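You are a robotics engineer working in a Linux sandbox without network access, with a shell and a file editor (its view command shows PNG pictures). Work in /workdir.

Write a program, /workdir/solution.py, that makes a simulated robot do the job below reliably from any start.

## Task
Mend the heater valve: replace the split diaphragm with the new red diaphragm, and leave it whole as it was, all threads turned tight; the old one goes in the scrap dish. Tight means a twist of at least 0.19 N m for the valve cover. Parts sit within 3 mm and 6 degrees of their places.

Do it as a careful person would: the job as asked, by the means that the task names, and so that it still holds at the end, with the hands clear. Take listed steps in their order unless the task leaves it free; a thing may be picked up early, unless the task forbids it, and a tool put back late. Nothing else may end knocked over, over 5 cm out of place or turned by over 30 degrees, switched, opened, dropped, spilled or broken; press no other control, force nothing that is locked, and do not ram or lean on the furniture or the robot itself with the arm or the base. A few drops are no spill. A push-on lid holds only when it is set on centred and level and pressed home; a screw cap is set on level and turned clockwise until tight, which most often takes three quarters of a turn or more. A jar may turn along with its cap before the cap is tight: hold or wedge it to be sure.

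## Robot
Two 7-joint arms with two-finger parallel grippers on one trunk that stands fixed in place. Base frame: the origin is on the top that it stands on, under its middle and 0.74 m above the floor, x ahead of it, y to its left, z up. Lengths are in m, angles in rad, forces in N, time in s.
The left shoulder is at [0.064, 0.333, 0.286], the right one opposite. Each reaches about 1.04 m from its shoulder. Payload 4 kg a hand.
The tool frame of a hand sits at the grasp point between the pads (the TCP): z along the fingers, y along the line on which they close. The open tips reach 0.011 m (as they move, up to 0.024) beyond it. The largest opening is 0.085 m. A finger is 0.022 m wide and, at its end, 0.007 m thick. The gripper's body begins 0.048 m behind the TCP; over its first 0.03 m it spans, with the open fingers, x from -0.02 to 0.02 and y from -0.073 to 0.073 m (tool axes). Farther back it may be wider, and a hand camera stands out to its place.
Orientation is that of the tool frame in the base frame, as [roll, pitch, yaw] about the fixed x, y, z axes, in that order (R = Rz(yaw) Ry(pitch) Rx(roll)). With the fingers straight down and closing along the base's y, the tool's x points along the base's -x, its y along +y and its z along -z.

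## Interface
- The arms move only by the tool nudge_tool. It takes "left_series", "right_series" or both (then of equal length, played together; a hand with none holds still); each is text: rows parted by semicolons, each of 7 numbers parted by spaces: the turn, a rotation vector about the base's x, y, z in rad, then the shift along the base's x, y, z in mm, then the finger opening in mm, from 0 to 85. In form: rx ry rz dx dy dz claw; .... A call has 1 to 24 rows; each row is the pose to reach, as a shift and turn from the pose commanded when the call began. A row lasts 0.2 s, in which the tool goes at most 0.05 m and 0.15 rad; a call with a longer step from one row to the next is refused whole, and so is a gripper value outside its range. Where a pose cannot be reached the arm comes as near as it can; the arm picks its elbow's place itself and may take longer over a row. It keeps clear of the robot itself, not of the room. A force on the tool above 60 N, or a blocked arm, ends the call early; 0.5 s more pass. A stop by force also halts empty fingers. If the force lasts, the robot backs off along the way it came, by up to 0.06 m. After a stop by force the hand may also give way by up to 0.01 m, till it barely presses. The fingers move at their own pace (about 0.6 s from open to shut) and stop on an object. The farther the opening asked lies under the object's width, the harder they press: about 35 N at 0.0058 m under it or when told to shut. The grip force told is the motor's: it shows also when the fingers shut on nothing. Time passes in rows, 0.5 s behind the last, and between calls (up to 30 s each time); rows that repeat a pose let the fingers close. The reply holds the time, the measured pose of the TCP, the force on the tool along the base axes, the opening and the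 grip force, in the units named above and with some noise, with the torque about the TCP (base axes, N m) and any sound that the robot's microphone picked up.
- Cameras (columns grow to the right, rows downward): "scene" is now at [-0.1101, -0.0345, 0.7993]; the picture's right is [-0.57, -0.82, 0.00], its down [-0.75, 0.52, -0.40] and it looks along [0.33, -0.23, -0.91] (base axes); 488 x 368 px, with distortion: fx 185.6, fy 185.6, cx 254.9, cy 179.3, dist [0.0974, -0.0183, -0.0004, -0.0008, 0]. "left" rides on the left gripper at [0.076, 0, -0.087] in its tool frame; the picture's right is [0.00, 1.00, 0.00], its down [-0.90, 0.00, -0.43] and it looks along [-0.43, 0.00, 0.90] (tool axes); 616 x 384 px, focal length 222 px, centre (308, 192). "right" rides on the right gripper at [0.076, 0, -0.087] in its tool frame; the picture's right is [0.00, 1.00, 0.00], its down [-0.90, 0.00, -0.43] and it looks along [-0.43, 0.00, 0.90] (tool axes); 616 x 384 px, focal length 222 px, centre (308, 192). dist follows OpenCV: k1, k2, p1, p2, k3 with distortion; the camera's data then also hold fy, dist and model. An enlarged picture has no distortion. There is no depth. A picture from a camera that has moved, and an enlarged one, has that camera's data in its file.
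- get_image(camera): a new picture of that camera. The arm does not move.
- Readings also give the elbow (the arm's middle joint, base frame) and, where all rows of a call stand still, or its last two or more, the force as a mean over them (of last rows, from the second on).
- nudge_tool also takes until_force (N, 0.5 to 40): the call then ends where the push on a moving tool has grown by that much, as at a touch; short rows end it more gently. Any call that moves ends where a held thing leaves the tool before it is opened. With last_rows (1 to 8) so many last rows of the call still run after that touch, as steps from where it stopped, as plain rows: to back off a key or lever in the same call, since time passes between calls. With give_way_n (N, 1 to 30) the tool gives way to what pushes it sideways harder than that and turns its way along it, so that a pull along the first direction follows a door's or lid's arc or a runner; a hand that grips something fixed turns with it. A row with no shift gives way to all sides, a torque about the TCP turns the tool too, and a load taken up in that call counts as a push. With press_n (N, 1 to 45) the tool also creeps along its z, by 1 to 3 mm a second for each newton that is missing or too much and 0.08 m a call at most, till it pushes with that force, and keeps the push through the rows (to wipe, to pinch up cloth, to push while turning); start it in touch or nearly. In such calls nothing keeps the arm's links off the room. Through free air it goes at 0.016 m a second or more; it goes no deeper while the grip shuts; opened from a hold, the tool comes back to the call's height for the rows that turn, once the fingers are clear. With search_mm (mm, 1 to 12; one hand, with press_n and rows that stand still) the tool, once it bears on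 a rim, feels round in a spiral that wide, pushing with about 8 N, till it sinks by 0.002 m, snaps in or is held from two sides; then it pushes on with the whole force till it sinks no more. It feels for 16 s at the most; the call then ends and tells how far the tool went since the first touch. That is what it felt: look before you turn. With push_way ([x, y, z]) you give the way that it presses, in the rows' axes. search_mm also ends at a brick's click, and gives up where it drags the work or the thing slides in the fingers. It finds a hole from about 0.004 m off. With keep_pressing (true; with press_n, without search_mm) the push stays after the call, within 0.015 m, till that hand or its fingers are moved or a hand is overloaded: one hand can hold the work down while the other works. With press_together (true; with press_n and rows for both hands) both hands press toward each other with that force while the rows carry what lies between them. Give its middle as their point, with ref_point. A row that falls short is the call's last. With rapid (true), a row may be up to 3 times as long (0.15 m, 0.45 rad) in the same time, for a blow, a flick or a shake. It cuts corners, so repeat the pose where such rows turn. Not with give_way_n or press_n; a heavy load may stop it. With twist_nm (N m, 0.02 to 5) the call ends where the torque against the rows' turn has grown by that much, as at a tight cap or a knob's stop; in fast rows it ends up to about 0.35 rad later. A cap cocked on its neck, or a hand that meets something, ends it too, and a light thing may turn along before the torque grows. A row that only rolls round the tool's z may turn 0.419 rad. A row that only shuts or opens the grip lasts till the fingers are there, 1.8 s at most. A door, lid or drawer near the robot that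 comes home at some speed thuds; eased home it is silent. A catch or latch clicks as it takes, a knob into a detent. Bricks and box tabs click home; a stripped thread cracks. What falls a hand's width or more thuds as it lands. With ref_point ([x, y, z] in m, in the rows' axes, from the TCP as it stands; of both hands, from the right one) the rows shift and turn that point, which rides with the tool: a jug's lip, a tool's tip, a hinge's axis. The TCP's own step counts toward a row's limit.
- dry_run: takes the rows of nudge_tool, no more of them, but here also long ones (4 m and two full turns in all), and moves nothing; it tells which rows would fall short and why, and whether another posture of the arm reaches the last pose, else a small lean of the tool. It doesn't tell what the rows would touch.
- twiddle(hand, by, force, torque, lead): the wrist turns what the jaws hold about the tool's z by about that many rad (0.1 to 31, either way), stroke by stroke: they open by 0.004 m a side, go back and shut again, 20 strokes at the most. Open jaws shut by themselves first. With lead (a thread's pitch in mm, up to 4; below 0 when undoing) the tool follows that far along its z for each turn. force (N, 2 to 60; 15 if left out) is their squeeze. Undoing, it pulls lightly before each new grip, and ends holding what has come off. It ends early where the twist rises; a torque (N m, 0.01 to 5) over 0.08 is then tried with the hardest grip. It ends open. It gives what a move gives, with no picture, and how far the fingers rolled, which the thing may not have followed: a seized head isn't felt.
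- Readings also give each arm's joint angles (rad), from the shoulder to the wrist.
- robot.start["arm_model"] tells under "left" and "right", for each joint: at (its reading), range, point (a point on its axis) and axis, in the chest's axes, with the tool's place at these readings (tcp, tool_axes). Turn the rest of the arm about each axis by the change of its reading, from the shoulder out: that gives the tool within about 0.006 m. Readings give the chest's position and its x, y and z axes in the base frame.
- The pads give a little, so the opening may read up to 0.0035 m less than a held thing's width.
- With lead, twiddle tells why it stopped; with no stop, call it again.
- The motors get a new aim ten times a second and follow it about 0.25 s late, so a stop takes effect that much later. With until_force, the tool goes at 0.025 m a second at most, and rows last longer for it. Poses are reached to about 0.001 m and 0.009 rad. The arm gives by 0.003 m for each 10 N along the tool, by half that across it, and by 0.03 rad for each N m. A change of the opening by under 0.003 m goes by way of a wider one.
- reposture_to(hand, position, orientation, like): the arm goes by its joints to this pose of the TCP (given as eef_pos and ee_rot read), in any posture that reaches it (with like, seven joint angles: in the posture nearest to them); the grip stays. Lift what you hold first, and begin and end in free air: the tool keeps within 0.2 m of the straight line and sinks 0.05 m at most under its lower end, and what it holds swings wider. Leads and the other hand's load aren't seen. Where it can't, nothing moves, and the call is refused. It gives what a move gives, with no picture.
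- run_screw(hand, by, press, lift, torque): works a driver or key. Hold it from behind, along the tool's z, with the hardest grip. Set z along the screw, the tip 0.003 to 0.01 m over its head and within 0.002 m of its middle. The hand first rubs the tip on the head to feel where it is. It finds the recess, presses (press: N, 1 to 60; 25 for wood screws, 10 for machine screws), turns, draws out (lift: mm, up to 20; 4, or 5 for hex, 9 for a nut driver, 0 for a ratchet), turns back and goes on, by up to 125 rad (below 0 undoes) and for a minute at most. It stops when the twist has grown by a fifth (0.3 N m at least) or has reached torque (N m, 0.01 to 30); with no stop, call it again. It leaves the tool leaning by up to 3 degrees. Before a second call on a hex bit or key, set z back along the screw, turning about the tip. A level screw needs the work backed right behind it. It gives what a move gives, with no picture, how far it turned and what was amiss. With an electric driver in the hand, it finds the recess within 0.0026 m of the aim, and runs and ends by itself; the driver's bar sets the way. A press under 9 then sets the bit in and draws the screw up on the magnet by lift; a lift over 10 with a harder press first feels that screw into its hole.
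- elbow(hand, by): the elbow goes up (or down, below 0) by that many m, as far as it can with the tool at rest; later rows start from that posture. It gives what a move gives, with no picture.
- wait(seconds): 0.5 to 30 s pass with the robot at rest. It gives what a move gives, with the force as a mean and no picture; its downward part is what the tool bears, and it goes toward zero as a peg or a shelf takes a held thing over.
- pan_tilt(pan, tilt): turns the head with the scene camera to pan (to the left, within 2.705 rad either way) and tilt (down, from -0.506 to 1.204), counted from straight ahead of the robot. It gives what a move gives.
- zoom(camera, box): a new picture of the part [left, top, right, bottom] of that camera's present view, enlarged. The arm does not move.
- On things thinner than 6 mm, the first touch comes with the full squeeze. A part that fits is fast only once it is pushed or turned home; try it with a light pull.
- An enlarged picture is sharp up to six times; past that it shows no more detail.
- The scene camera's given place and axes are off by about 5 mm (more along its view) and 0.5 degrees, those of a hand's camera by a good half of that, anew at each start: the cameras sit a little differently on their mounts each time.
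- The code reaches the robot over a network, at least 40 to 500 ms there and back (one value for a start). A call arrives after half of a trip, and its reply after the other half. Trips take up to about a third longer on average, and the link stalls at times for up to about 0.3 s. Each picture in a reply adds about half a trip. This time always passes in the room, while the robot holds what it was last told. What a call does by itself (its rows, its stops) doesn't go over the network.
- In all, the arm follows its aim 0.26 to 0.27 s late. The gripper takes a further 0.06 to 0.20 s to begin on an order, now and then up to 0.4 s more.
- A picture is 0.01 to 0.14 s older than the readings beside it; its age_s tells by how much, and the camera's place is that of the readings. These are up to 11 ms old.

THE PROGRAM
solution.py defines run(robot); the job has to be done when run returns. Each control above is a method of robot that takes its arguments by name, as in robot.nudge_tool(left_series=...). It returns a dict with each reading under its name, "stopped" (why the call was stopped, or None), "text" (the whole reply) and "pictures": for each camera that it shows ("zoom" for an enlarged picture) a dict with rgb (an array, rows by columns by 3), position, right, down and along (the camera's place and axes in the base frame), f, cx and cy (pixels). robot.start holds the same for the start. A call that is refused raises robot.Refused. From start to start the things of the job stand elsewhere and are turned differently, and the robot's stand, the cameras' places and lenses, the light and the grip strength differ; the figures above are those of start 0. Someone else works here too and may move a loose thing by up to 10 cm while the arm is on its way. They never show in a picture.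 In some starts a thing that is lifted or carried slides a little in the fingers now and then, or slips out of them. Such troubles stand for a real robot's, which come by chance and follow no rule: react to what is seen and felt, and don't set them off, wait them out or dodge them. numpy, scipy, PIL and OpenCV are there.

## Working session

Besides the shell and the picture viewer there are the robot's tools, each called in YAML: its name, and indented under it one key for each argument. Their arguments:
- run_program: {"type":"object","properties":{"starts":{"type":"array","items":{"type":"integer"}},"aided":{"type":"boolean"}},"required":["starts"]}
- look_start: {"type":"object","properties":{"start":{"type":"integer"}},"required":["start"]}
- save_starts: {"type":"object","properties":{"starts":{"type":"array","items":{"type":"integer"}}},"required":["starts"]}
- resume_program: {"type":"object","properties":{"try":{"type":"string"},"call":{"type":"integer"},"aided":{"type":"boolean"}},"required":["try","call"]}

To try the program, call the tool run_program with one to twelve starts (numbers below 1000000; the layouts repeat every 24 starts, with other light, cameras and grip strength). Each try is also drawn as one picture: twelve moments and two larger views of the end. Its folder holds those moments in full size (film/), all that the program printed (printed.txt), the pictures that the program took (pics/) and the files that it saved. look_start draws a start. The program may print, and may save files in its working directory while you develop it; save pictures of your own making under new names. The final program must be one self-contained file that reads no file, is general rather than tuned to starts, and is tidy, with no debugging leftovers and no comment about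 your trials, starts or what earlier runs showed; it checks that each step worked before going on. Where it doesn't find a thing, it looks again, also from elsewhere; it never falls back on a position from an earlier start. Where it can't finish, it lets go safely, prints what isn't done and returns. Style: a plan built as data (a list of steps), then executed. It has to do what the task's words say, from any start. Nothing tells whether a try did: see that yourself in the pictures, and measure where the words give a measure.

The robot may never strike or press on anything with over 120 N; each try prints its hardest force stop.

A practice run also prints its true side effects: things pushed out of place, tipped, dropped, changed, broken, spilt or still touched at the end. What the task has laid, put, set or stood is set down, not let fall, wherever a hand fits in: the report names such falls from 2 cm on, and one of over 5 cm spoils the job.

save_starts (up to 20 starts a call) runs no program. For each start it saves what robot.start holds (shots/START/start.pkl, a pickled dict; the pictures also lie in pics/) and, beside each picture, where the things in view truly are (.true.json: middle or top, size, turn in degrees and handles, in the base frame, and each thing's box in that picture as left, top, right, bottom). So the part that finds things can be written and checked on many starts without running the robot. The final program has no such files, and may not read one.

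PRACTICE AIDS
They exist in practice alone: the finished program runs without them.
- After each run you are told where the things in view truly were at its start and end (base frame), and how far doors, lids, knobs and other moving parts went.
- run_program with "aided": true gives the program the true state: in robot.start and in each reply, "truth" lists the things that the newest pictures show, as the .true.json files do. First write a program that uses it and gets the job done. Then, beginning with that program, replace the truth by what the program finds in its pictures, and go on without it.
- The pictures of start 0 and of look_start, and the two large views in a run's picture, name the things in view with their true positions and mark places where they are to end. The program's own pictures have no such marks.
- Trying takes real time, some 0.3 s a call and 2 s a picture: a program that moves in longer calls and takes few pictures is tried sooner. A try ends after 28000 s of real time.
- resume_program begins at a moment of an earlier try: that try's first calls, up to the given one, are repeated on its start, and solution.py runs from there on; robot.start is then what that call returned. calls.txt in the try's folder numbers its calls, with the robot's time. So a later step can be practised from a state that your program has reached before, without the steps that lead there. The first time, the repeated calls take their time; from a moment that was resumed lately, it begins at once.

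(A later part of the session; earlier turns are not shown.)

```bash
cd /workdir; ls; ls src dev runs; cat src/00_head.py; cat src/30_leaf_tmp.py
```

```text
dev
mont.py
pics
runs
shots
show_starts.py
solution.py
src
start0
dev:
e1.py
e2.py
e3.py
e4.py
e5.py
e6.py
e7.py
e8.py
e9.py
lib0.py
ov.py

runs:
002_start1
004_start19
005_start12
006_start12
007_start12
008_start12
009_start12
010_start12
011_start12
012_start4
013_start24
013_start25
013_start26
013_start27
013_start28
013_start29
013_start30
013_start31
013_start32
013_start33
013_start34
013_start35

src:
00_head.py
30_leaf_tmp.py
40_arm.py
"""Mend the heater valve: open it, swap the diaphragm, and close it tight again.

One hand does the work and sees with its own camera.  Lengths are in m, angles in rad.
A pose is a pair (point, axes): a place, and a 3 x 3 matrix with the axes as its columns.
"""
from collections import namedtuple

import cv2
import numpy as np
from scipy import ndimage
from scipy.optimize import least_squares
from scipy.spatial.transform import Rotation

UP = np.array([0.0, 0.0, 1.0])
TURN = 2 * np.pi


class Trouble(Exception):
    """A step did not work out; it may be tried again."""


class Hopeless(Exception):
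    """The job cannot be finished."""


# ---------------------------------------------------------------- geometry

def length(v):
    return np.linalg.norm(v, axis=-1)


def unit(v):
    return v / np.maximum(length(v), 1e-12)[..., None]


def dot(a, b):
    return (a * b).sum(-1)


def wrap(angle, period=TURN):
    return (angle + period / 2) % period - period / 2


def heading(yaw):
    """Level unit vectors that point along yaw."""
    return np.stack([np.cos(yaw), np.sin(yaw), 0 * np.asarray(yaw)], -1)


def turn_by(vector):
    return Rotation.from_rotvec(vector).as_matrix()


def turn_of(axes):
    return Rotation.from_matrix(axes).as_rotvec()


def tipped_to(axis):
    """The least turn that takes the vertical to this axis."""
    normal = np.cross(UP, axis)
    if length(normal) < 1e-9:
        normal = np.array([1e-9, 0.0, 0.0])
    return turn_by(unit(normal) * np.arctan2(length(normal), axis[2]))


def tilt_of(axis):
    return float(np.arccos(np.clip(axis[2], -1, 1)))


def compose(a, b):
    return a[0] + a[1] @ b[0], a[1] @ b[1]


def invert(pose):
    return -pose[1].T @ pose[0], pose[1].T


def raised(pose, by):
    return pose[0] + by * UP, pose[1]


def hand_axes(yaw, lean):
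    """Tool axes with a level closing line, the camera on the side of yaw, and the wrist
    leaning toward that side by lean."""
    yaw, lean = np.broadcast_arrays(yaw, lean)
    side, c, s = heading(yaw), np.cos(lean)[..., None], np.sin(lean)[..., None]
    x, z = c * side - s * UP, -s * side - c * UP
    return np.stack([x, np.cross(z, x), z], -1)


def yaw_and_lean(axes):
    yaw = np.arctan2(axes[0, 1], -axes[1, 1])
    return yaw, np.arctan2(-axes[:, 2] @ heading(yaw), -axes[2, 2])

LEAFLET_WIDTH, LEAFLET_DEPTH, LEAFLET_HEIGHT, LEAFLET_LEAN = 0.42, 0.193, 0.265, 0.47
def leaflet_distance(leaflet, points):
    u, v, z = np.moveaxis((points - leaflet[0]) @ leaflet[1], -1, 0)
    front = z * np.sin(LEAFLET_LEAN) - v * np.cos(LEAFLET_LEAN)
    section = np.maximum(np.maximum(front, -v), np.maximum(v - LEAFLET_DEPTH, z - LEAFLET_HEIGHT))
    side = np.abs(u) - LEAFLET_WIDTH / 2
    return np.hypot(np.maximum(section, 0), np.maximum(side, 0)) + np.minimum(np.maximum(section, side), 0)
```

```bash
cd /workdir; cat src/40_arm.py; cat dev/e9.py; cat dev/lib0.py; nproc; free -g
```

```text
# ---------------------------------------------------------------- the arm and its room

# Balls (x, y, z, radius in the tool frame) that enclose the hand and the wrist.
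HAND_BALLS = np.array([
    [0, -0.048, -0.035, 0.020], [0, 0.048, -0.035, 0.020],
    [0, -0.048, -0.065, 0.026], [0, 0.048, -0.065, 0.026],
    [0, 0, -0.085, 0.045], [0, 0, -0.130, 0.046], [-0.052, 0, -0.085, 0.030],
    [0.080, -0.010, -0.085, 0.025], [0.080, 0.010, -0.085, 0.025],
    [0.055, -0.028, -0.150, 0.028], [0.055, 0.028, -0.150, 0.028],
    [0, 0, -0.180, 0.048], [0, 0, -0.240, 0.052], [0, 0, -0.310, 0.062]])
CAMERA_PLACE = np.array([0.076, 0.0, -0.087])
# The camera mast between the arms, as upright posts (x, y, radius, bottom, top).
MAST = [(0.0, 0.0, 0.055, 0.0, 0.12), (0.04, 0.0, 0.04, 0.05, 0.12), (-0.07, 0.0, 0.045, 0.05, 0.14),
        (-0.01, 0.0, 0.035, 0.0, 0.40), (-0.05, 0.0, 0.06, 0.40, 0.90)]
CLEARANCE = 0.012
ROW_SHIFT, ROW_TURN = 0.04, 0.125


class Room:
    """What the arm must keep off: upright posts, the leaflet and the table."""

    def __init__(self):
        self.fixed = list(MAST)
        self.things = {}
        self.leaflet = None

    def distance(self, points, skip=()):
        posts = np.array(self.fixed + [post for name, own in self.things.items()
                                       if name not in skip for post in own])
        across = length(points[..., None, :2] - posts[:, :2]) - posts[:, 2]
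        height = points[..., None, 2]
        along = np.maximum(height - posts[:, 4], posts[:, 3] - height)
        outside = np.hypot(np.maximum(across, 0), np.maximum(along, 0))
        nearest = (outside + np.minimum(np.maximum(across, along), 0)).min(-1)
        if self.leaflet is not None:
            nearest = np.minimum(nearest, leaflet_distance(self.leaflet, points) - 0.008)
        return nearest


class Arm:
    """One arm: its readings, its commanded pose, and what poses suit it."""

    def __init__(self, robot, hand, room):
        self.robot, self.hand, self.room = robot, hand, room
        model = robot.start["arm_model"][hand]
        joints = np.array(model["point"]) + robot.start["chest position"]
        self.shoulder = np.array([*joints[0, :2], joints[1, 2]])
        self.upper = length(joints[3] - joints[1])
        self.fore = length(joints[5] - joints[3])
        self.wrist = length(np.array(model["tcp"]) - model["point"][5])
        self.roll_sign = np.sign(np.array(model["axis"][6]) @ np.array(model["tool_axes"])[:, 2])
        room.fixed += [(*self.shoulder[:2], 0.050, 0.0, 0.20), (*self.shoulder[:2], 0.068, 0.20, 0.35)]
        self.reply = robot.start
        self.aim = self.pose
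        self.opening = 0.085
        self.load = np.zeros((0, 4))

    # -- readings

    def read(self, name):
        return np.array(self.reply[f"{self.hand}_{name}"])

    @property
    def pose(self):
        return self.read("eef_pos"), Rotation.from_euler("xyz", self.read("ee_rot")).as_matrix()

    @property
    def width(self):
        return float(self.read("grip_width"))

    @property
    def force(self):
        return self.read("wrist_force")

    # -- judging poses

    def bearing(self, points):
        """Distance and direction of points from the arm's foot."""
        offset = points[..., :2] - self.shoulder[:2]
        return length(offset), np.arctan2(offset[..., 1], offset[..., 0])

    def strain(self, points, axes, skip=(), opening=None):
        """For each tool pose: 0 if it is easy to reach, elbow up, and clear of everything;
        about 1 where a joint's limit or an obstacle is met."""
        z = axes[..., 2]
        wrist = points - self.wrist * z
        offset = wrist - self.shoulder
        span, level = length(offset), length(offset[..., :2])
        out = unit(offset * [1, 1, 0])
        bend = (self.upper ** 2 + span ** 2 - self.fore ** 2) / (2 * self.upper * span)
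        rise = np.arctan2(offset[..., 2], level) + np.arccos(np.clip(bend, -1, 1))
        elbow = self.shoulder + self.upper * (np.cos(rise)[..., None] * out + np.sin(rise)[..., None] * UP)
        forearm = unit(wrist - elbow)
        hinge = unit(np.cross(forearm, z))
        flex = np.arccos(np.clip(dot(forearm, z), -1, 1))
        twist = np.arccos(np.clip(dot(hinge, np.cross(UP, out)), -1, 1))
        roll = np.arccos(np.clip(-dot(hinge, axes[..., 1]), -1, 1))
        excess = [(0.260 - span) / 0.016, (span - 0.705) / 0.025, (0.15 - level) / 0.06,
                  (0.35 - flex) / 0.25, (flex - 1.8) / 0.2, (twist - 1.7) / 0.5, (roll - 2.45) / 0.45]

        half = (self.opening if opening is None else opening) / 2 + 0.006
        tips = [[0, -half, 0.006, 0.013], [0, half, 0.006, 0.013]]
        balls = np.vstack([HAND_BALLS, tips, self.load])
        centres = points[..., None, :] + np.einsum("...ij,kj->...ki", axes, balls[:, :3])
        gap = (self.room.distance(centres, skip) - balls[:, 3]).min(-1)
        body = len(HAND_BALLS)
        gap = np.minimum(gap, (centres[..., :body, 2] - balls[:body, 3]).min(-1) + 0.006)
        links = np.stack([elbow, (elbow + wrist) / 2, (self.shoulder + 2 * elbow) / 3], -2)
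        gap = np.minimum(gap, self.room.distance(links, skip).min(-1) - 0.055)
        excess.append((CLEARANCE - gap) / CLEARANCE)
        return np.maximum(np.array(excess), 0).max(0)

    def roll_at(self, pose):
        """The hand's yaw, counted from straight away from the arm's foot."""
        return wrap(yaw_and_lean(pose[1])[0] - self.bearing(pose[0])[1])

    @property
    def roll(self):
        """The same for the commanded pose, on the side that the last joint is wound to."""
        wound = -self.roll_sign * self.read("joint angles")[6]
        return wound + wrap(self.roll_at(self.aim) - wound)

    # -- moving

    def play(self, poses, opening=None, **options):
        """Runs through the poses, a row each; tells why the arm stopped early, if it did."""
        if opening is not None:
            self.opening = opening
        for first in range(0, len(poses), 24):
            part = poses[first:first + 24]
            rows = [[*turn_of(axes @ self.aim[1].T), *(1000 * (point - self.aim[0])), 1000 * self.opening]
                    for point, axes in part]
            series = ";".join(" ".join(f"{value:.4f}" for value in row) for row in rows)
            self.reply = self.robot.nudge_tool(**{self.hand + "_series": series}, **options)
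            self.aim = part[-1]
            if self.reply["stopped"]:
                self.aim = self.pose
                return self.reply["stopped"]
        return None

    def line(self, goal, step=ROW_SHIFT, turn=ROW_TURN):
        """The rows of a straight move to the goal."""
        shift, spin = goal[0] - self.aim[0], turn_of(goal[1] @ self.aim[1].T)
        count = int(max(1, np.ceil(length(shift) / step), np.ceil(length(spin) / turn)))
        return [(self.aim[0] + shift * k / count, turn_by(spin * k / count) @ self.aim[1])
                for k in range(1, count + 1)]

    def move(self, goal, step=ROW_SHIFT, opening=None, **options):
        return self.play(self.line(goal, step), opening, **options)

    def rest(self, rows=3):
        """Stands still, which also gives the force as a mean."""
        self.play([self.aim] * rows)

    def fingers(self, opening):
        self.play([self.aim] * 2, opening)

    def route(self, goal, height, bulge, step):
        """Rows that rise to the height, swing round the arm's foot and sink to the goal."""
        ends = []
        for pose, roll in ((self.aim, self.roll), (goal, self.roll_at(goal))):
            yaw, lean = yaw_and_lean(pose[1])
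            askew = turn_of(pose[1] @ hand_axes(yaw, lean).T)
            ends.append(np.array([*self.bearing(pose[0]), pose[0][2], roll, lean, *askew]))
        first, last = ends
        lift = np.eye(8)[2]
        stops = [first, first + lift * max(height - first[2], 0), last + lift * max(height - last[2], 0), last]
        share = np.linspace(0, 1, 121)[1:, None]
        legs = [a + (b - a) * share for a, b in zip(stops, stops[1:])]
        legs[1][:, 0] += bulge * np.sin(np.pi * share[:, 0])
        path = np.vstack([first[None]] + legs)
        points = self.shoulder * [1, 1, 0] + path[:, :1] * heading(path[:, 1]) + path[:, 2:3] * UP
        axes = turn_by(path[:, 5:]) @ hand_axes(path[:, 1] + path[:, 3], path[:, 4])
        spins = length(turn_of(axes[1:] @ axes[:-1].transpose(0, 2, 1)))
        cost = np.cumsum(np.maximum(length(np.diff(points, axis=0)) / step, spins / (0.9 * ROW_TURN)))
        count = int(max(1, np.ceil(cost[-1])))
        picks = 1 + np.minimum(np.searchsorted(cost, cost[-1] * np.arange(1, count + 1) / count), len(cost) - 1)
        return points[picks], axes[picks]

    def travel(self, goal, opening=None, step=0.035):
        """Goes to the goal by the lowest way that is clear."""
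        ends = self.strain(np.array([self.aim[0], goal[0]]), np.array([self.aim[1], goal[1]])).max()
        floor = max(self.aim[0][2], goal[0][2])
        best = None
        for height in [0.0] + [floor + more for more in (0, 0.03, 0.06, 0.1, 0.15, 0.22, 0.3) if floor + more < 0.45]:
            for bulge in (0.0, 0.05, 0.1):
                points, axes = self.route(goal, height, bulge, step)
                worst = max(self.strain(points, axes).max() - ends, 0) + 0.002 * len(points) + 0.1 * height
                if best is None or worst < best[0]:
                    best = worst, points, axes
        stopped = self.play(list(zip(best[1], best[2])), opening)
        if stopped or length(self.pose[0] - goal[0]) > 0.006:
            self.aim = self.pose
            raise Trouble(f"the arm did not get there ({stopped})")

    def settle(self, goal, tolerance=0.0003):
        """Corrects the commanded pose till the hand stands over the goal; gives the correction."""
        for _ in range(4):
            error = (goal[0] - self.pose[0]) * [1, 1, 0]
            if length(error) < tolerance:
                break
            self.move((self.aim[0] + 0.8 * error, goal[1]))
        return (self.aim[0] - goal[0]) * [1, 1, 0]

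import json
def run(robot):
    np.set_printoptions(precision=3,suppress=True,linewidth=200)
    room=Room(); arms={h:Arm(robot,h,room) for h in('left','right')}; truth={}
    def see(r):
        for t in r.get('truth') or []: truth[t['name']]=t
    see(robot.start)
    def say(a,tag): print(tag,a.reply['time'],a.pose[0],'q',a.read('joint angles'),'elbow',a.read('elbow'),'roll',round(a.roll,2),round(float(a.strain(*a.aim)),2))
    for h,a in arms.items():
        a.move((np.array([*a.aim[0][:2],max(a.aim[0][2],0.36)]),a.aim[1]))
    for h in sorted(arms,key=lambda h:-abs(arms[h].aim[0][1])):
        a=arms[h]; a.travel((a.shoulder*[1,1,0]+[0.24,0,0.36],hand_axes(0,-0.15))); say(a,h); see(robot.get_image(camera=h))
    V=np.array(truth['heater valve']['centre'])*[1,1,0]
    h='left' if V[1]>0 else 'right'; a=arms[h]
    for y in (-1.6,1.6):
        a.travel((a.shoulder*[1,1,0]+[0.27,0,0.36],hand_axes(y,-0.15))); say(a,h); see(robot.get_image(camera=h))
    t=truth.get('heater valve leaflet')
    if t:
        R=turn_by(UP*np.radians(t['yaw'])); room.leaflet=(np.array(t['centre'])*[1,1,0]-R[:,1]*0.0965,R)
    room.things['valve']=[(*V[:2],0.04,0,0.11)]
    az=a.bearing(V)[1]
    for y,z in ((1.7,0.24),(1.2,0.17),(0,0.19),(-1.5,0.17)):
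        c=[(V+[0,0,z+dz]+heading(az)*dr,hand_axes(az+y,l)) for dz in(0,0.03,0.06) for dr in (0,0.03,0.06) for l in (0,0.15,0.3)]
        s=a.strain(np.array([x[0] for x in c]),np.array([x[1] for x in c])); g=c[np.argmin(s+0.001*np.arange(len(c)))]
        a.travel(g); say(a,'look'); 
        if z>0.2: see(robot.get_image(camera=h)); continue
        v=a.pose[1].T@(V+[0,0,0.07]-a.pose[0])-[0.076,0,-0.087]; x,y,z=v[1],v@[-0.903,0,-0.429],v@[-0.429,0,0.903]
        u,v=308+222*x/z,192+222*y/z; hh=222*0.055/z; hw=hh*1.6
        see(robot.zoom(camera=h,box=[int(max(0,u-hw)),int(max(0,v-hh)),int(min(616,u+hw)),int(min(384,v+hh))]))
    print('TRUTH',json.dumps(truth))
import numpy as np, json
from scipy.spatial.transform import Rotation as Rot
np.set_printoptions(precision=4, suppress=True, linewidth=200)
def down(yaw, tilt=0.0):
    # tool x (camera side) points along yaw; tilt>0 leans the wrist toward the camera side
    x=np.array([np.cos(yaw),np.sin(yaw),0]); z=np.array([0,0,-1.0])
    R=np.c_[x,np.cross(z,x),z]
    return R@Rot.from_rotvec([0,-tilt,0]).as_matrix()
class H:
    def __init__(s,robot,hand):
        s.r=robot; s.h=hand; s.last=robot.start; s.g=85; s.truth={}; s.take(robot.start)
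    def take(s,r):
        if s.h+'_eef_pos' in r: s.last=r
        for t in r.get('truth') or []: s.truth[t['name']]=t
        return r
    @property
    def p(s): return np.array(s.last[s.h+'_eef_pos'])
    @property
    def R(s): return Rot.from_euler('xyz',s.last[s.h+'_ee_rot']).as_matrix()
    def say(s,tag=''):
        r=s.last;h=s.h
        print(tag,'t',r['time'],'p',r[h+'_eef_pos'],'rot',r[h+'_ee_rot'],'F',r[h+'_wrist_force'],'M',r[h+'_moment'],'w',r[h+'_grip_width'],r[h+'_gripper_force'],'stop',r['stopped'], 'q',r[h+'_joint angles'])
    def rows(s,rows,**k):
        t=';'.join(' '.join(f'{v:.4f}' for v in r) for r in rows)
        return s.take(s.r.nudge_tool(**{s.h+'_series':t},**k))
    def go(s,p=None,R=None,g=None,step=0.04,rs=0.14,hold=0,**k):
        if g is not None: s.g=g
        p=s.p if p is None else np.array(p,float); R=s.R if R is None else R
        while True:
            d=p-s.p; w=Rot.from_matrix(R@s.R.T).as_rotvec()
            n=int(max(1,np.ceil(np.linalg.norm(d)/step),np.ceil(np.linalg.norm(w)/rs)))
            m=min(n,24-hold)
            rows=[[*(w*i/n),*(d*i/n*1000),s.g] for i in range(1,m+1)]
            r=s.rows(rows+[rows[-1]]*hold,**k)
            if m==n or r['stopped']: return r
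    def grip(s,g):
        s.g=g; return s.rows([[0,0,0,0,0,0,g]]*2)
    def img(s,c=None): return s.take(s.r.get_image(camera=c or s.h))
    def zoom(s,P,half=0.05,c=None):
        c=c or s.h
        if c=='scene': cam=s.r.start['pictures']['scene']; v=np.array(P)-cam['position']; x,y,z=v@cam['right'],v@cam['down'],v@cam['along']; f,cx,cy=cam['f'],cam['cx'],cam['cy']; W,Hh=488,368
        else:
            v=s.R.T@(np.array(P)-s.p)-[0.076,0,-0.087]; x,y,z=v[1],v@[-0.903,0,-0.429],v@[-0.429,0,0.903]; f,cx,cy=221.9,308,192; W,Hh=616,384
        u,v=cx+f*x/z,cy+f*y/z; hh=f*half/z; hw=hh*W/Hh
        return s.take(s.r.zoom(camera=c,box=[int(max(0,u-hw)),int(max(0,v-hh)),int(min(W,u+hw)),int(min(Hh,v+hh))]))
2
               total        used        free      shared  buff/cache   available
Mem:               3           0           3           0           0           3
Swap:              0           0           0
```

```bash
cd /workdir; ls runs/013_start26 runs/013_start26/film; cat mont.py; cat runs/013_start26/printed.txt | head -20 | cut -c1-400; cat runs/013_start26/calls.txt | cut -c1-200; python mont.py /tmp/m.png 3 1 $(ls runs/013_start26/film/* | tail -1) $(ls runs/013_start29/film/* | tail -1) $(ls runs/013_start34/film/* | tail -1)
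```

```text
runs/013_start26:
calls.txt
film
film.png
pics
printed.txt
solution.py

runs/013_start26/film:
00_0s.png
01_0s.png
02_8s.png
03_8s.png
04_8s.png
05_8s.png
06_15s.png
07_15s.png
08_15s.png
09_15s.png
10_16s.png
11_16s.png
import sys
from PIL import Image, ImageDraw
# mont.py out cols scale files...
out,cols,sc=sys.argv[1],int(sys.argv[2]),float(sys.argv[3]); fs=sys.argv[4:]
ims=[Image.open(f).convert('RGB') for f in fs]
ims=[i.resize((int(i.width*sc),int(i.height*sc)),Image.LANCZOS) for i in ims]
w=max(i.width for i in ims);h=max(i.height for i in ims)
M=Image.new('RGB',(w*cols,h*((len(ims)+cols-1)//cols)))
for j,(i,f) in enumerate(zip(ims,fs)):
    p=f.split('/'); ImageDraw.Draw(i).text((4,4),(p[1]+' ' if len(p)>2 else '')+p[-1],fill='yellow'); M.paste(i,(j%cols*w,j//cols*h))
M.save(out)
right 8.9 [ 0.3  -0.33  0.36] q [ 0.19  -0.297  0.133  1.937  0.045  1.349 -0.061] elbow [-0.059 -0.358  0.69 ] roll -0.0 0.0
Traceback (most recent call last):
  File "solution.py", line 317, in run
    a=arms[h]; a.travel((a.shoulder*[1,1,0]+[0.24,0,0.36],hand_axes(0,-0.15))); say(a,h); see(robot.get_image(camera=h))
               ~~~~~~~~^^^^^^^^^^^^^^^^^^^^^^^^^^^^^^^^^^^^^^^^^^^^^^^^^^^^^^^
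  File "solution.py", line 295, in travel
    raise Trouble(f"the arm did not get there ({stopped})")
<run_path>.Trouble: the arm did not get there (stopped in row 4 (left hand): the arm was blocked (upper arm on something outside); the commanded pose is now the measured one)
1 1.0 s nudge_tool
2 1.9 s nudge_tool
3 7.5 s nudge_tool
4 8.9 s nudge_tool
5 9.0 s get_image
6 14.5 s nudge_tool
7 15.8 s nudge_tool
```

View /tmp/m.png

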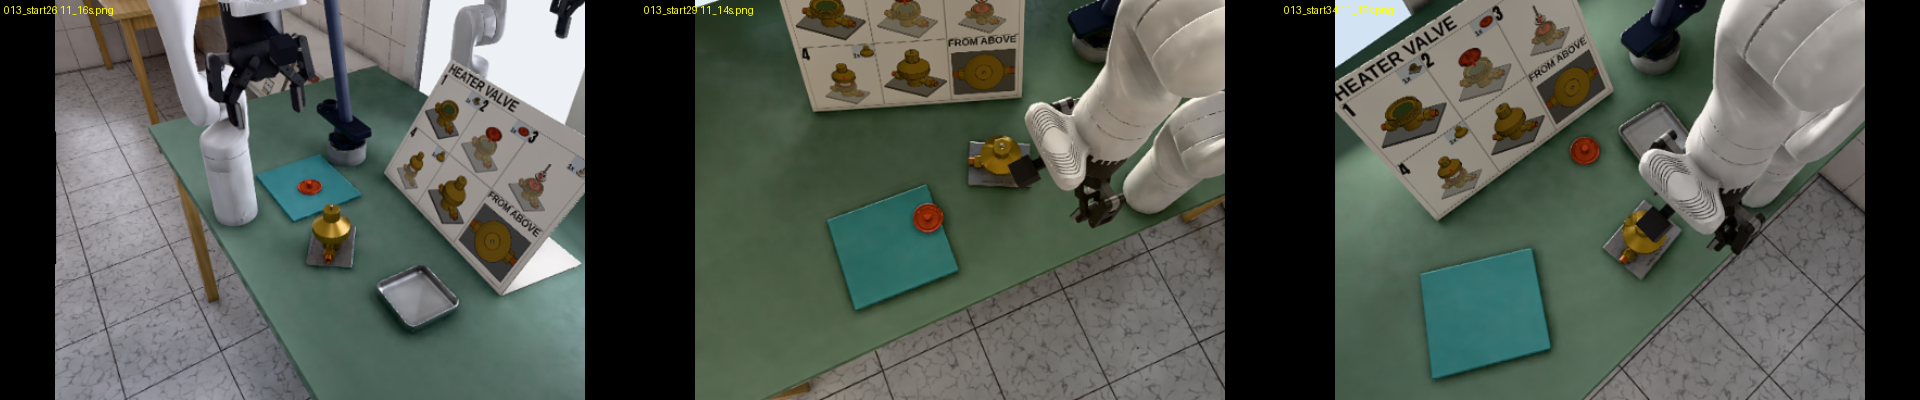

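```bash
cd /workdir; python mont.py /tmp/m.png 3 1 shots/2/pics/000_scene.png shots/2/pics/000_left.png shots/2/pics/000_right.png shots/5/pics/000_scene.png shots/5/pics/000_left.png shots/5/pics/000_right.png shots/10/pics/000_scene.png shots/10/pics/000_left.png shots/10/pics/000_right.png
python - <<'E'
import pickle,json,numpy as np
np.set_printoptions(precision=3,suppress=True,linewidth=200)
for s in range(24):
    st=pickle.load(open(f'shots/{s}/start.pkl','rb'))
    T={}
    for c in('scene','left','right'):
        try:
            for t in json.load(open(f'shots/{s}/pics/000_{c}.true.json')): T[t['name']]=t
        except Exception as e: 
            d=json.load(open(f'shots/{s}/pics/000_{c}.true.json')); print(type(d), list(d)[:5]); break
    L=T.get('heater valve leaflet',{})
    print(s,'L',np.array(st['left_eef_pos']),np.array(st['left_elbow']),'R',np.array(st['right_eef_pos']),np.array(st['right_elbow']),'leaf',np.round(L.get('centre',[0,0,0])[:2],2),L.get('yaw'), 'valve',np.round(T.get('heater valve',{}).get('centre',[0,0])[:2],2))
E
```

```text
<class 'dict'> ['time_s', 'things']
0 L [ 0.452 -0.084  0.257] [0.225 0.129 0.614] R [ 0.424 -0.462  0.335] [ 0.158 -0.306  0.695] leaf [0 0] None valve [0 0]
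<class 'dict'> ['time_s', 'things']
1 L [ 0.46  -0.003  0.365] [0.232 0.214 0.652] R [ 0.403 -0.48   0.286] [ 0.152 -0.32   0.693] leaf [0 0] None valve [0 0]
<class 'dict'> ['time_s', 'things']
2 L [ 0.459 -0.021  0.365] [0.243 0.205 0.645] R [ 0.363 -0.5    0.328] [ 0.103 -0.337  0.706] leaf [0 0] None valve [0 0]
<class 'dict'> ['time_s', 'things']
3 L [0.422 0.182 0.313] [0.158 0.335 0.695] R [ 0.495 -0.224  0.276] [ 0.264 -0.429  0.644] leaf [0 0] None valve [0 0]
<class 'dict'> ['time_s', 'things']
4 L [0.415 0.47  0.325] [0.161 0.291 0.692] R [0.372 0.056 0.363] [ 0.176 -0.193  0.664] leaf [0 0] None valve [0 0]
<class 'dict'> ['time_s', 'things']
5 L [0.476 0.537 0.322] [0.238 0.337 0.667] R [0.375 0.028 0.293] [ 0.179 -0.207  0.67 ] leaf [0 0] None valve [0 0]
<class 'dict'> ['time_s', 'things']
6 L [0.378 0.447 0.335] [0.091 0.339 0.705] R [0.376 0.017 0.263] [ 0.18  -0.21   0.671] leaf [0 0] None valve [0 0]
<class 'dict'> ['time_s', 'things']
7 L [ 0.46  -0.017  0.365] [0.236 0.202 0.647] R [ 0.382 -0.441  0.349] [ 0.091 -0.334  0.708] leaf [0 0] None valve [0 0]
<class 'dict'> ['time_s', 'things']
8 L [0.419 0.598 0.353] [0.196 0.378 0.683] R [0.375 0.032 0.342] [ 0.175 -0.211  0.672] leaf [0 0] None valve [0 0]
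<class 'dict'> ['time_s', 'things']
9 L [ 0.46  -0.017  0.365] [0.227 0.193 0.648] R [ 0.422 -0.463  0.342] [ 0.169 -0.281  0.691] leaf [0 0] None valve [0 0]
<class 'dict'> ['time_s', 'things']
10 L [0.464 0.55  0.326] [0.23  0.344 0.67 ] R [0.376 0.025 0.337] [ 0.169 -0.213  0.676] leaf [0 0] None valve [0 0]
<class 'dict'> ['time_s', 'things']
11 L [0.474 0.54  0.283] [0.235 0.353 0.669] R [0.375 0.021 0.294] [ 0.17  -0.206  0.673] leaf [0 0] None valve [0 0]
<class 'dict'> ['time_s', 'things']
12 L [0.44  0.546 0.278] [0.205 0.354 0.678] R [0.374 0.037 0.294] [ 0.179 -0.2    0.667] leaf [0 0] None valve [0 0]
<class 'dict'> ['time_s', 'things']
13 L [0.428 0.458 0.33 ] [0.148 0.324 0.694] R [0.376 0.002 0.28 ] [ 0.172 -0.223  0.678] leaf [0 0] None valve [0 0]
<class 'dict'> ['time_s', 'things']
14 L [ 0.455 -0.065  0.364] [0.241 0.162 0.625] R [ 0.425 -0.621  0.308] [ 0.207 -0.395  0.672] leaf [0 0] None valve [0 0]
<class 'dict'> ['time_s', 'things']
15 L [ 0.459 -0.034  0.365] [0.232 0.183 0.64 ] R [ 0.433 -0.562  0.284] [ 0.202 -0.366  0.68 ] leaf [0 0] None valve [0 0]
<class 'dict'> ['time_s', 'things']
16 L [ 0.454 -0.074  0.364] [0.241 0.148 0.619] R [ 0.477 -0.555  0.264] [ 0.245 -0.361  0.663] leaf [0 0] None valve [0 0]
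<class 'dict'> ['time_s', 'things']
17 L [0.388 0.451 0.331] [0.105 0.331 0.705] R [0.376 0.022 0.347] [ 0.169 -0.218  0.673] leaf [0 0] None valve [0 0]
<class 'dict'> ['time_s', 'things']
18 L [0.402 0.481 0.325] [0.137 0.328 0.699] R [0.374 0.042 0.313] [ 0.175 -0.197  0.667] leaf [0 0] None valve [0 0]
<class 'dict'> ['time_s', 'things']
19 L [ 0.46  -0.007  0.365] [0.234 0.212 0.65 ] R [ 0.165 -0.654  0.328] [ 0.047 -0.371  0.703] leaf [0 0] None valve [0 0]
<class 'dict'> ['time_s', 'things']
20 L [0.359 0.514 0.358] [0.102 0.342 0.705] R [0.375 0.034 0.314] [ 0.171 -0.202  0.67 ] leaf [0 0] None valve [0 0]
<class 'dict'> ['time_s', 'things']
21 L [ 0.46  -0.003  0.365] [0.234 0.214 0.65 ] R [ 0.42  -0.479  0.306] [ 0.17  -0.302  0.692] leaf [0 0] None valve [0 0]
<class 'dict'> ['time_s', 'things']
22 L [0.394 0.446 0.291] [0.157 0.256 0.688] R [0.372 0.058 0.272] [ 0.184 -0.183  0.663] leaf [0 0] None valve [0 0]
<class 'dict'> ['time_s', 'things']
23 L [0.37  0.476 0.332] [0.097 0.334 0.705] R [0.376 0.006 0.311] [ 0.164 -0.221  0.677] leaf [0 0] None valve [0 0]
```

View /tmp/m.png

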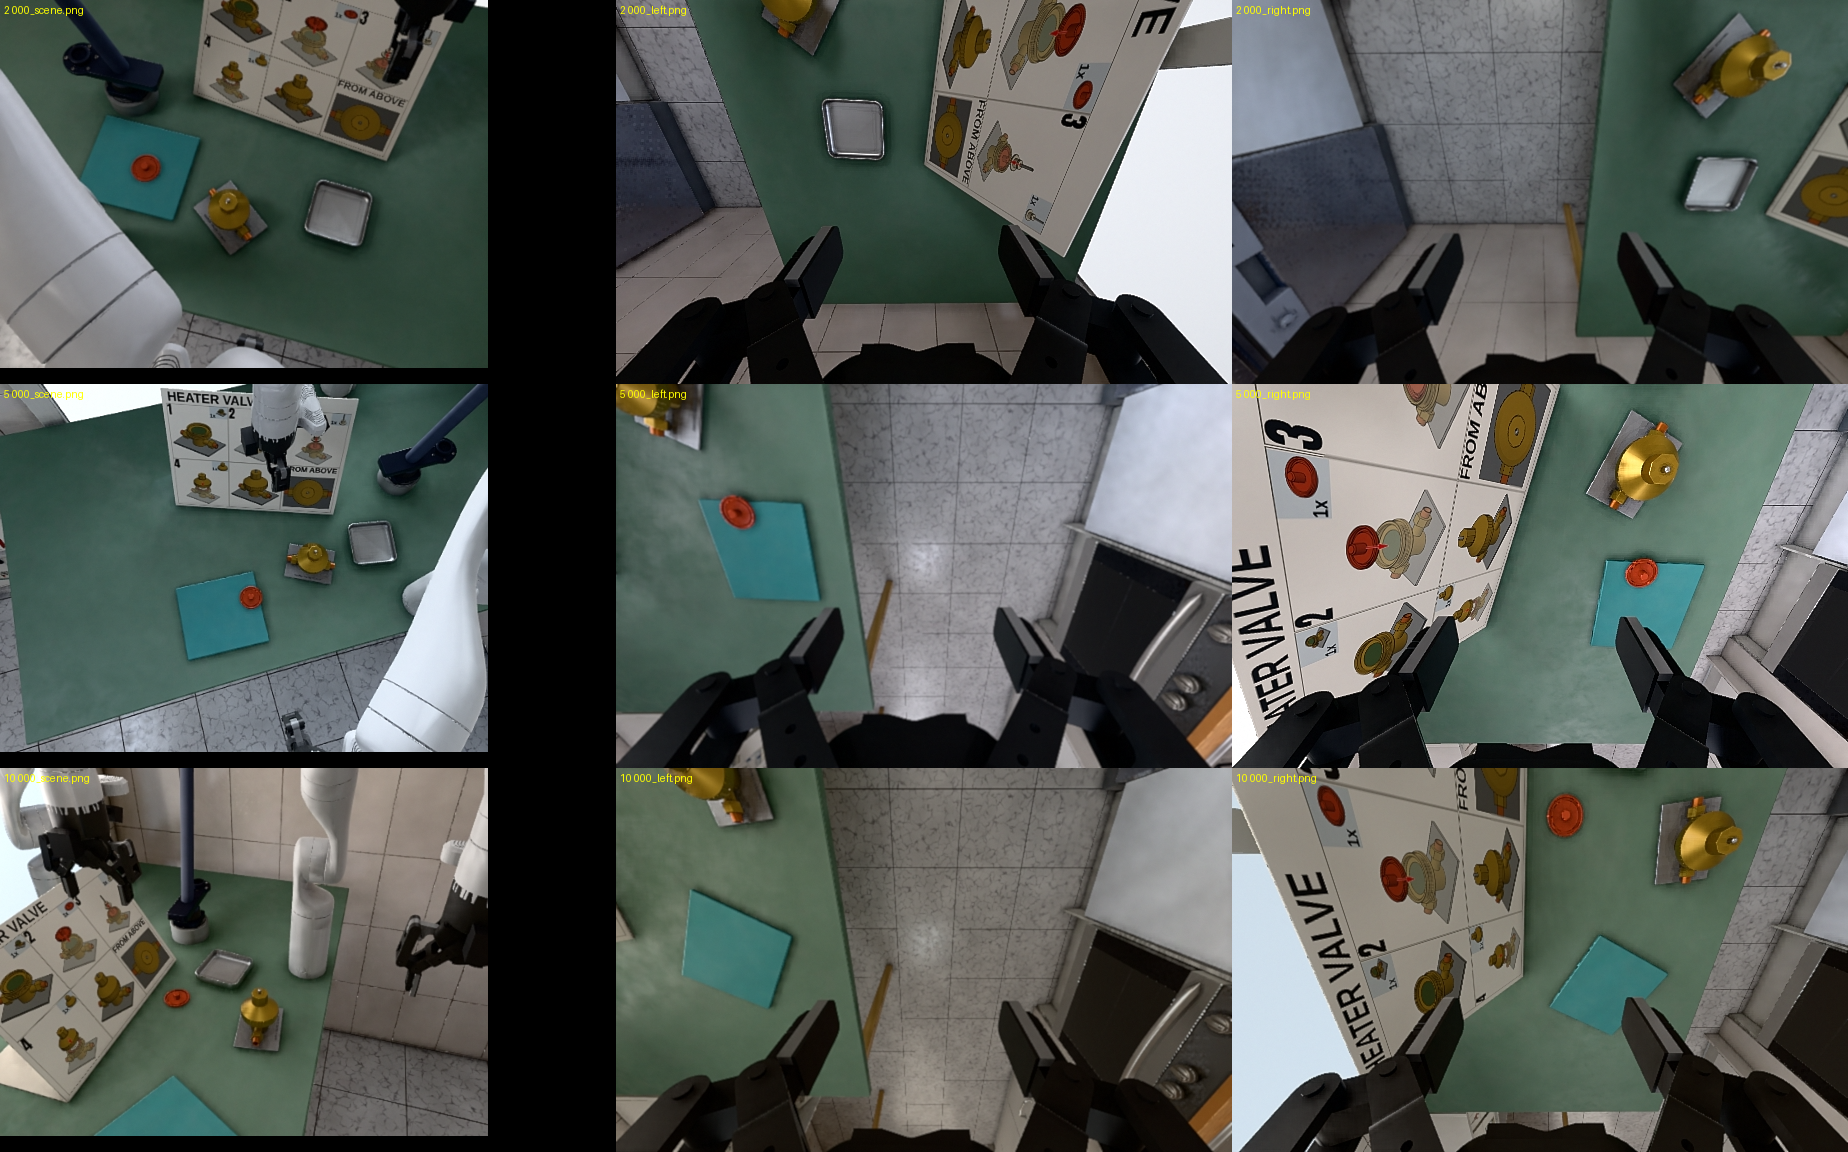

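```bash
cd /workdir; cat > dev/maps.py <<'E'
import pickle,json,numpy as np,cv2
from PIL import Image
res=0.005
xs=np.arange(1.0,-0.4,-res); ys=np.arange(0.8,-0.8,-res)
X,Y=np.meshgrid(xs,ys,indexing='ij'); P=np.stack([X,Y,0*X],-1)
def px(p): return int((0.8-p[1])/res),int((1.0-p[0])/res)
tiles=[]
for s in range(24):
    st=pickle.load(open(f'shots/{s}/start.pkl','rb'))
    T={}
    for c in('scene','left','right'):
        for t in json.load(open(f'shots/{s}/pics/000_{c}.true.json'))['things']: T[t['name']]=t
    out=np.zeros((*X.shape,3),np.uint8); best=np.zeros(X.shape)
    for c in('left','right','scene'):
        v=st['pictures'][c]; d=P-v['position']; z=d@v['along']; x=d@v['right']/z; y=d@v['down']/z
        if 'dist' in v:
            k=v['dist']; r2=x*x+y*y; g=1+k[0]*r2+k[1]*r2*r2; ok=r2<2.5; x=x*g;y=y*g
        else: ok=True
        u=v['cx']+v['f']*x; w=v['cy']+v['f']*y; H,W=v['rgb'].shape[:2]
        ok=ok&(z>0.01)&(u>0)&(u<W-1)&(w>0)&(w<H-1)
        im=cv2.remap(v['rgb'],u.astype('f4'),w.astype('f4'),cv2.INTER_LINEAR); f=im.astype(float)
        green=(f[...,1]>1.12*f[...,0])&(f[...,1]>20)
        sc=ok*(1+green*1.0); m=sc>best; out[m]=im[m]; best=np.maximum(best,sc)
    out=np.ascontiguousarray(out)
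    for h,sg in(('left',1),('right',-1)):
        cv2.polylines(out,[np.array([px((0.064,sg*.333)),px(st[h+'_elbow']),px(st[h+'_eef_pos'])])],False,(255,255,0),2)
    for n,col in(('heater valve',(255,160,0)),('red diaphragm',(255,0,0)),('scrap dish',(255,255,255))):
        if n in T: cv2.circle(out,px(T[n]['centre']),8,col,2)
    cv2.putText(out,str(s),(5,20),0,0.7,(255,0,255),2)
    tiles.append(out)
Image.fromarray(np.vstack([np.hstack(tiles[i:i+6]) for i in range(0,24,6)])).save('/tmp/m.png')
E
python dev/maps.py
```

```text
(no output)
```

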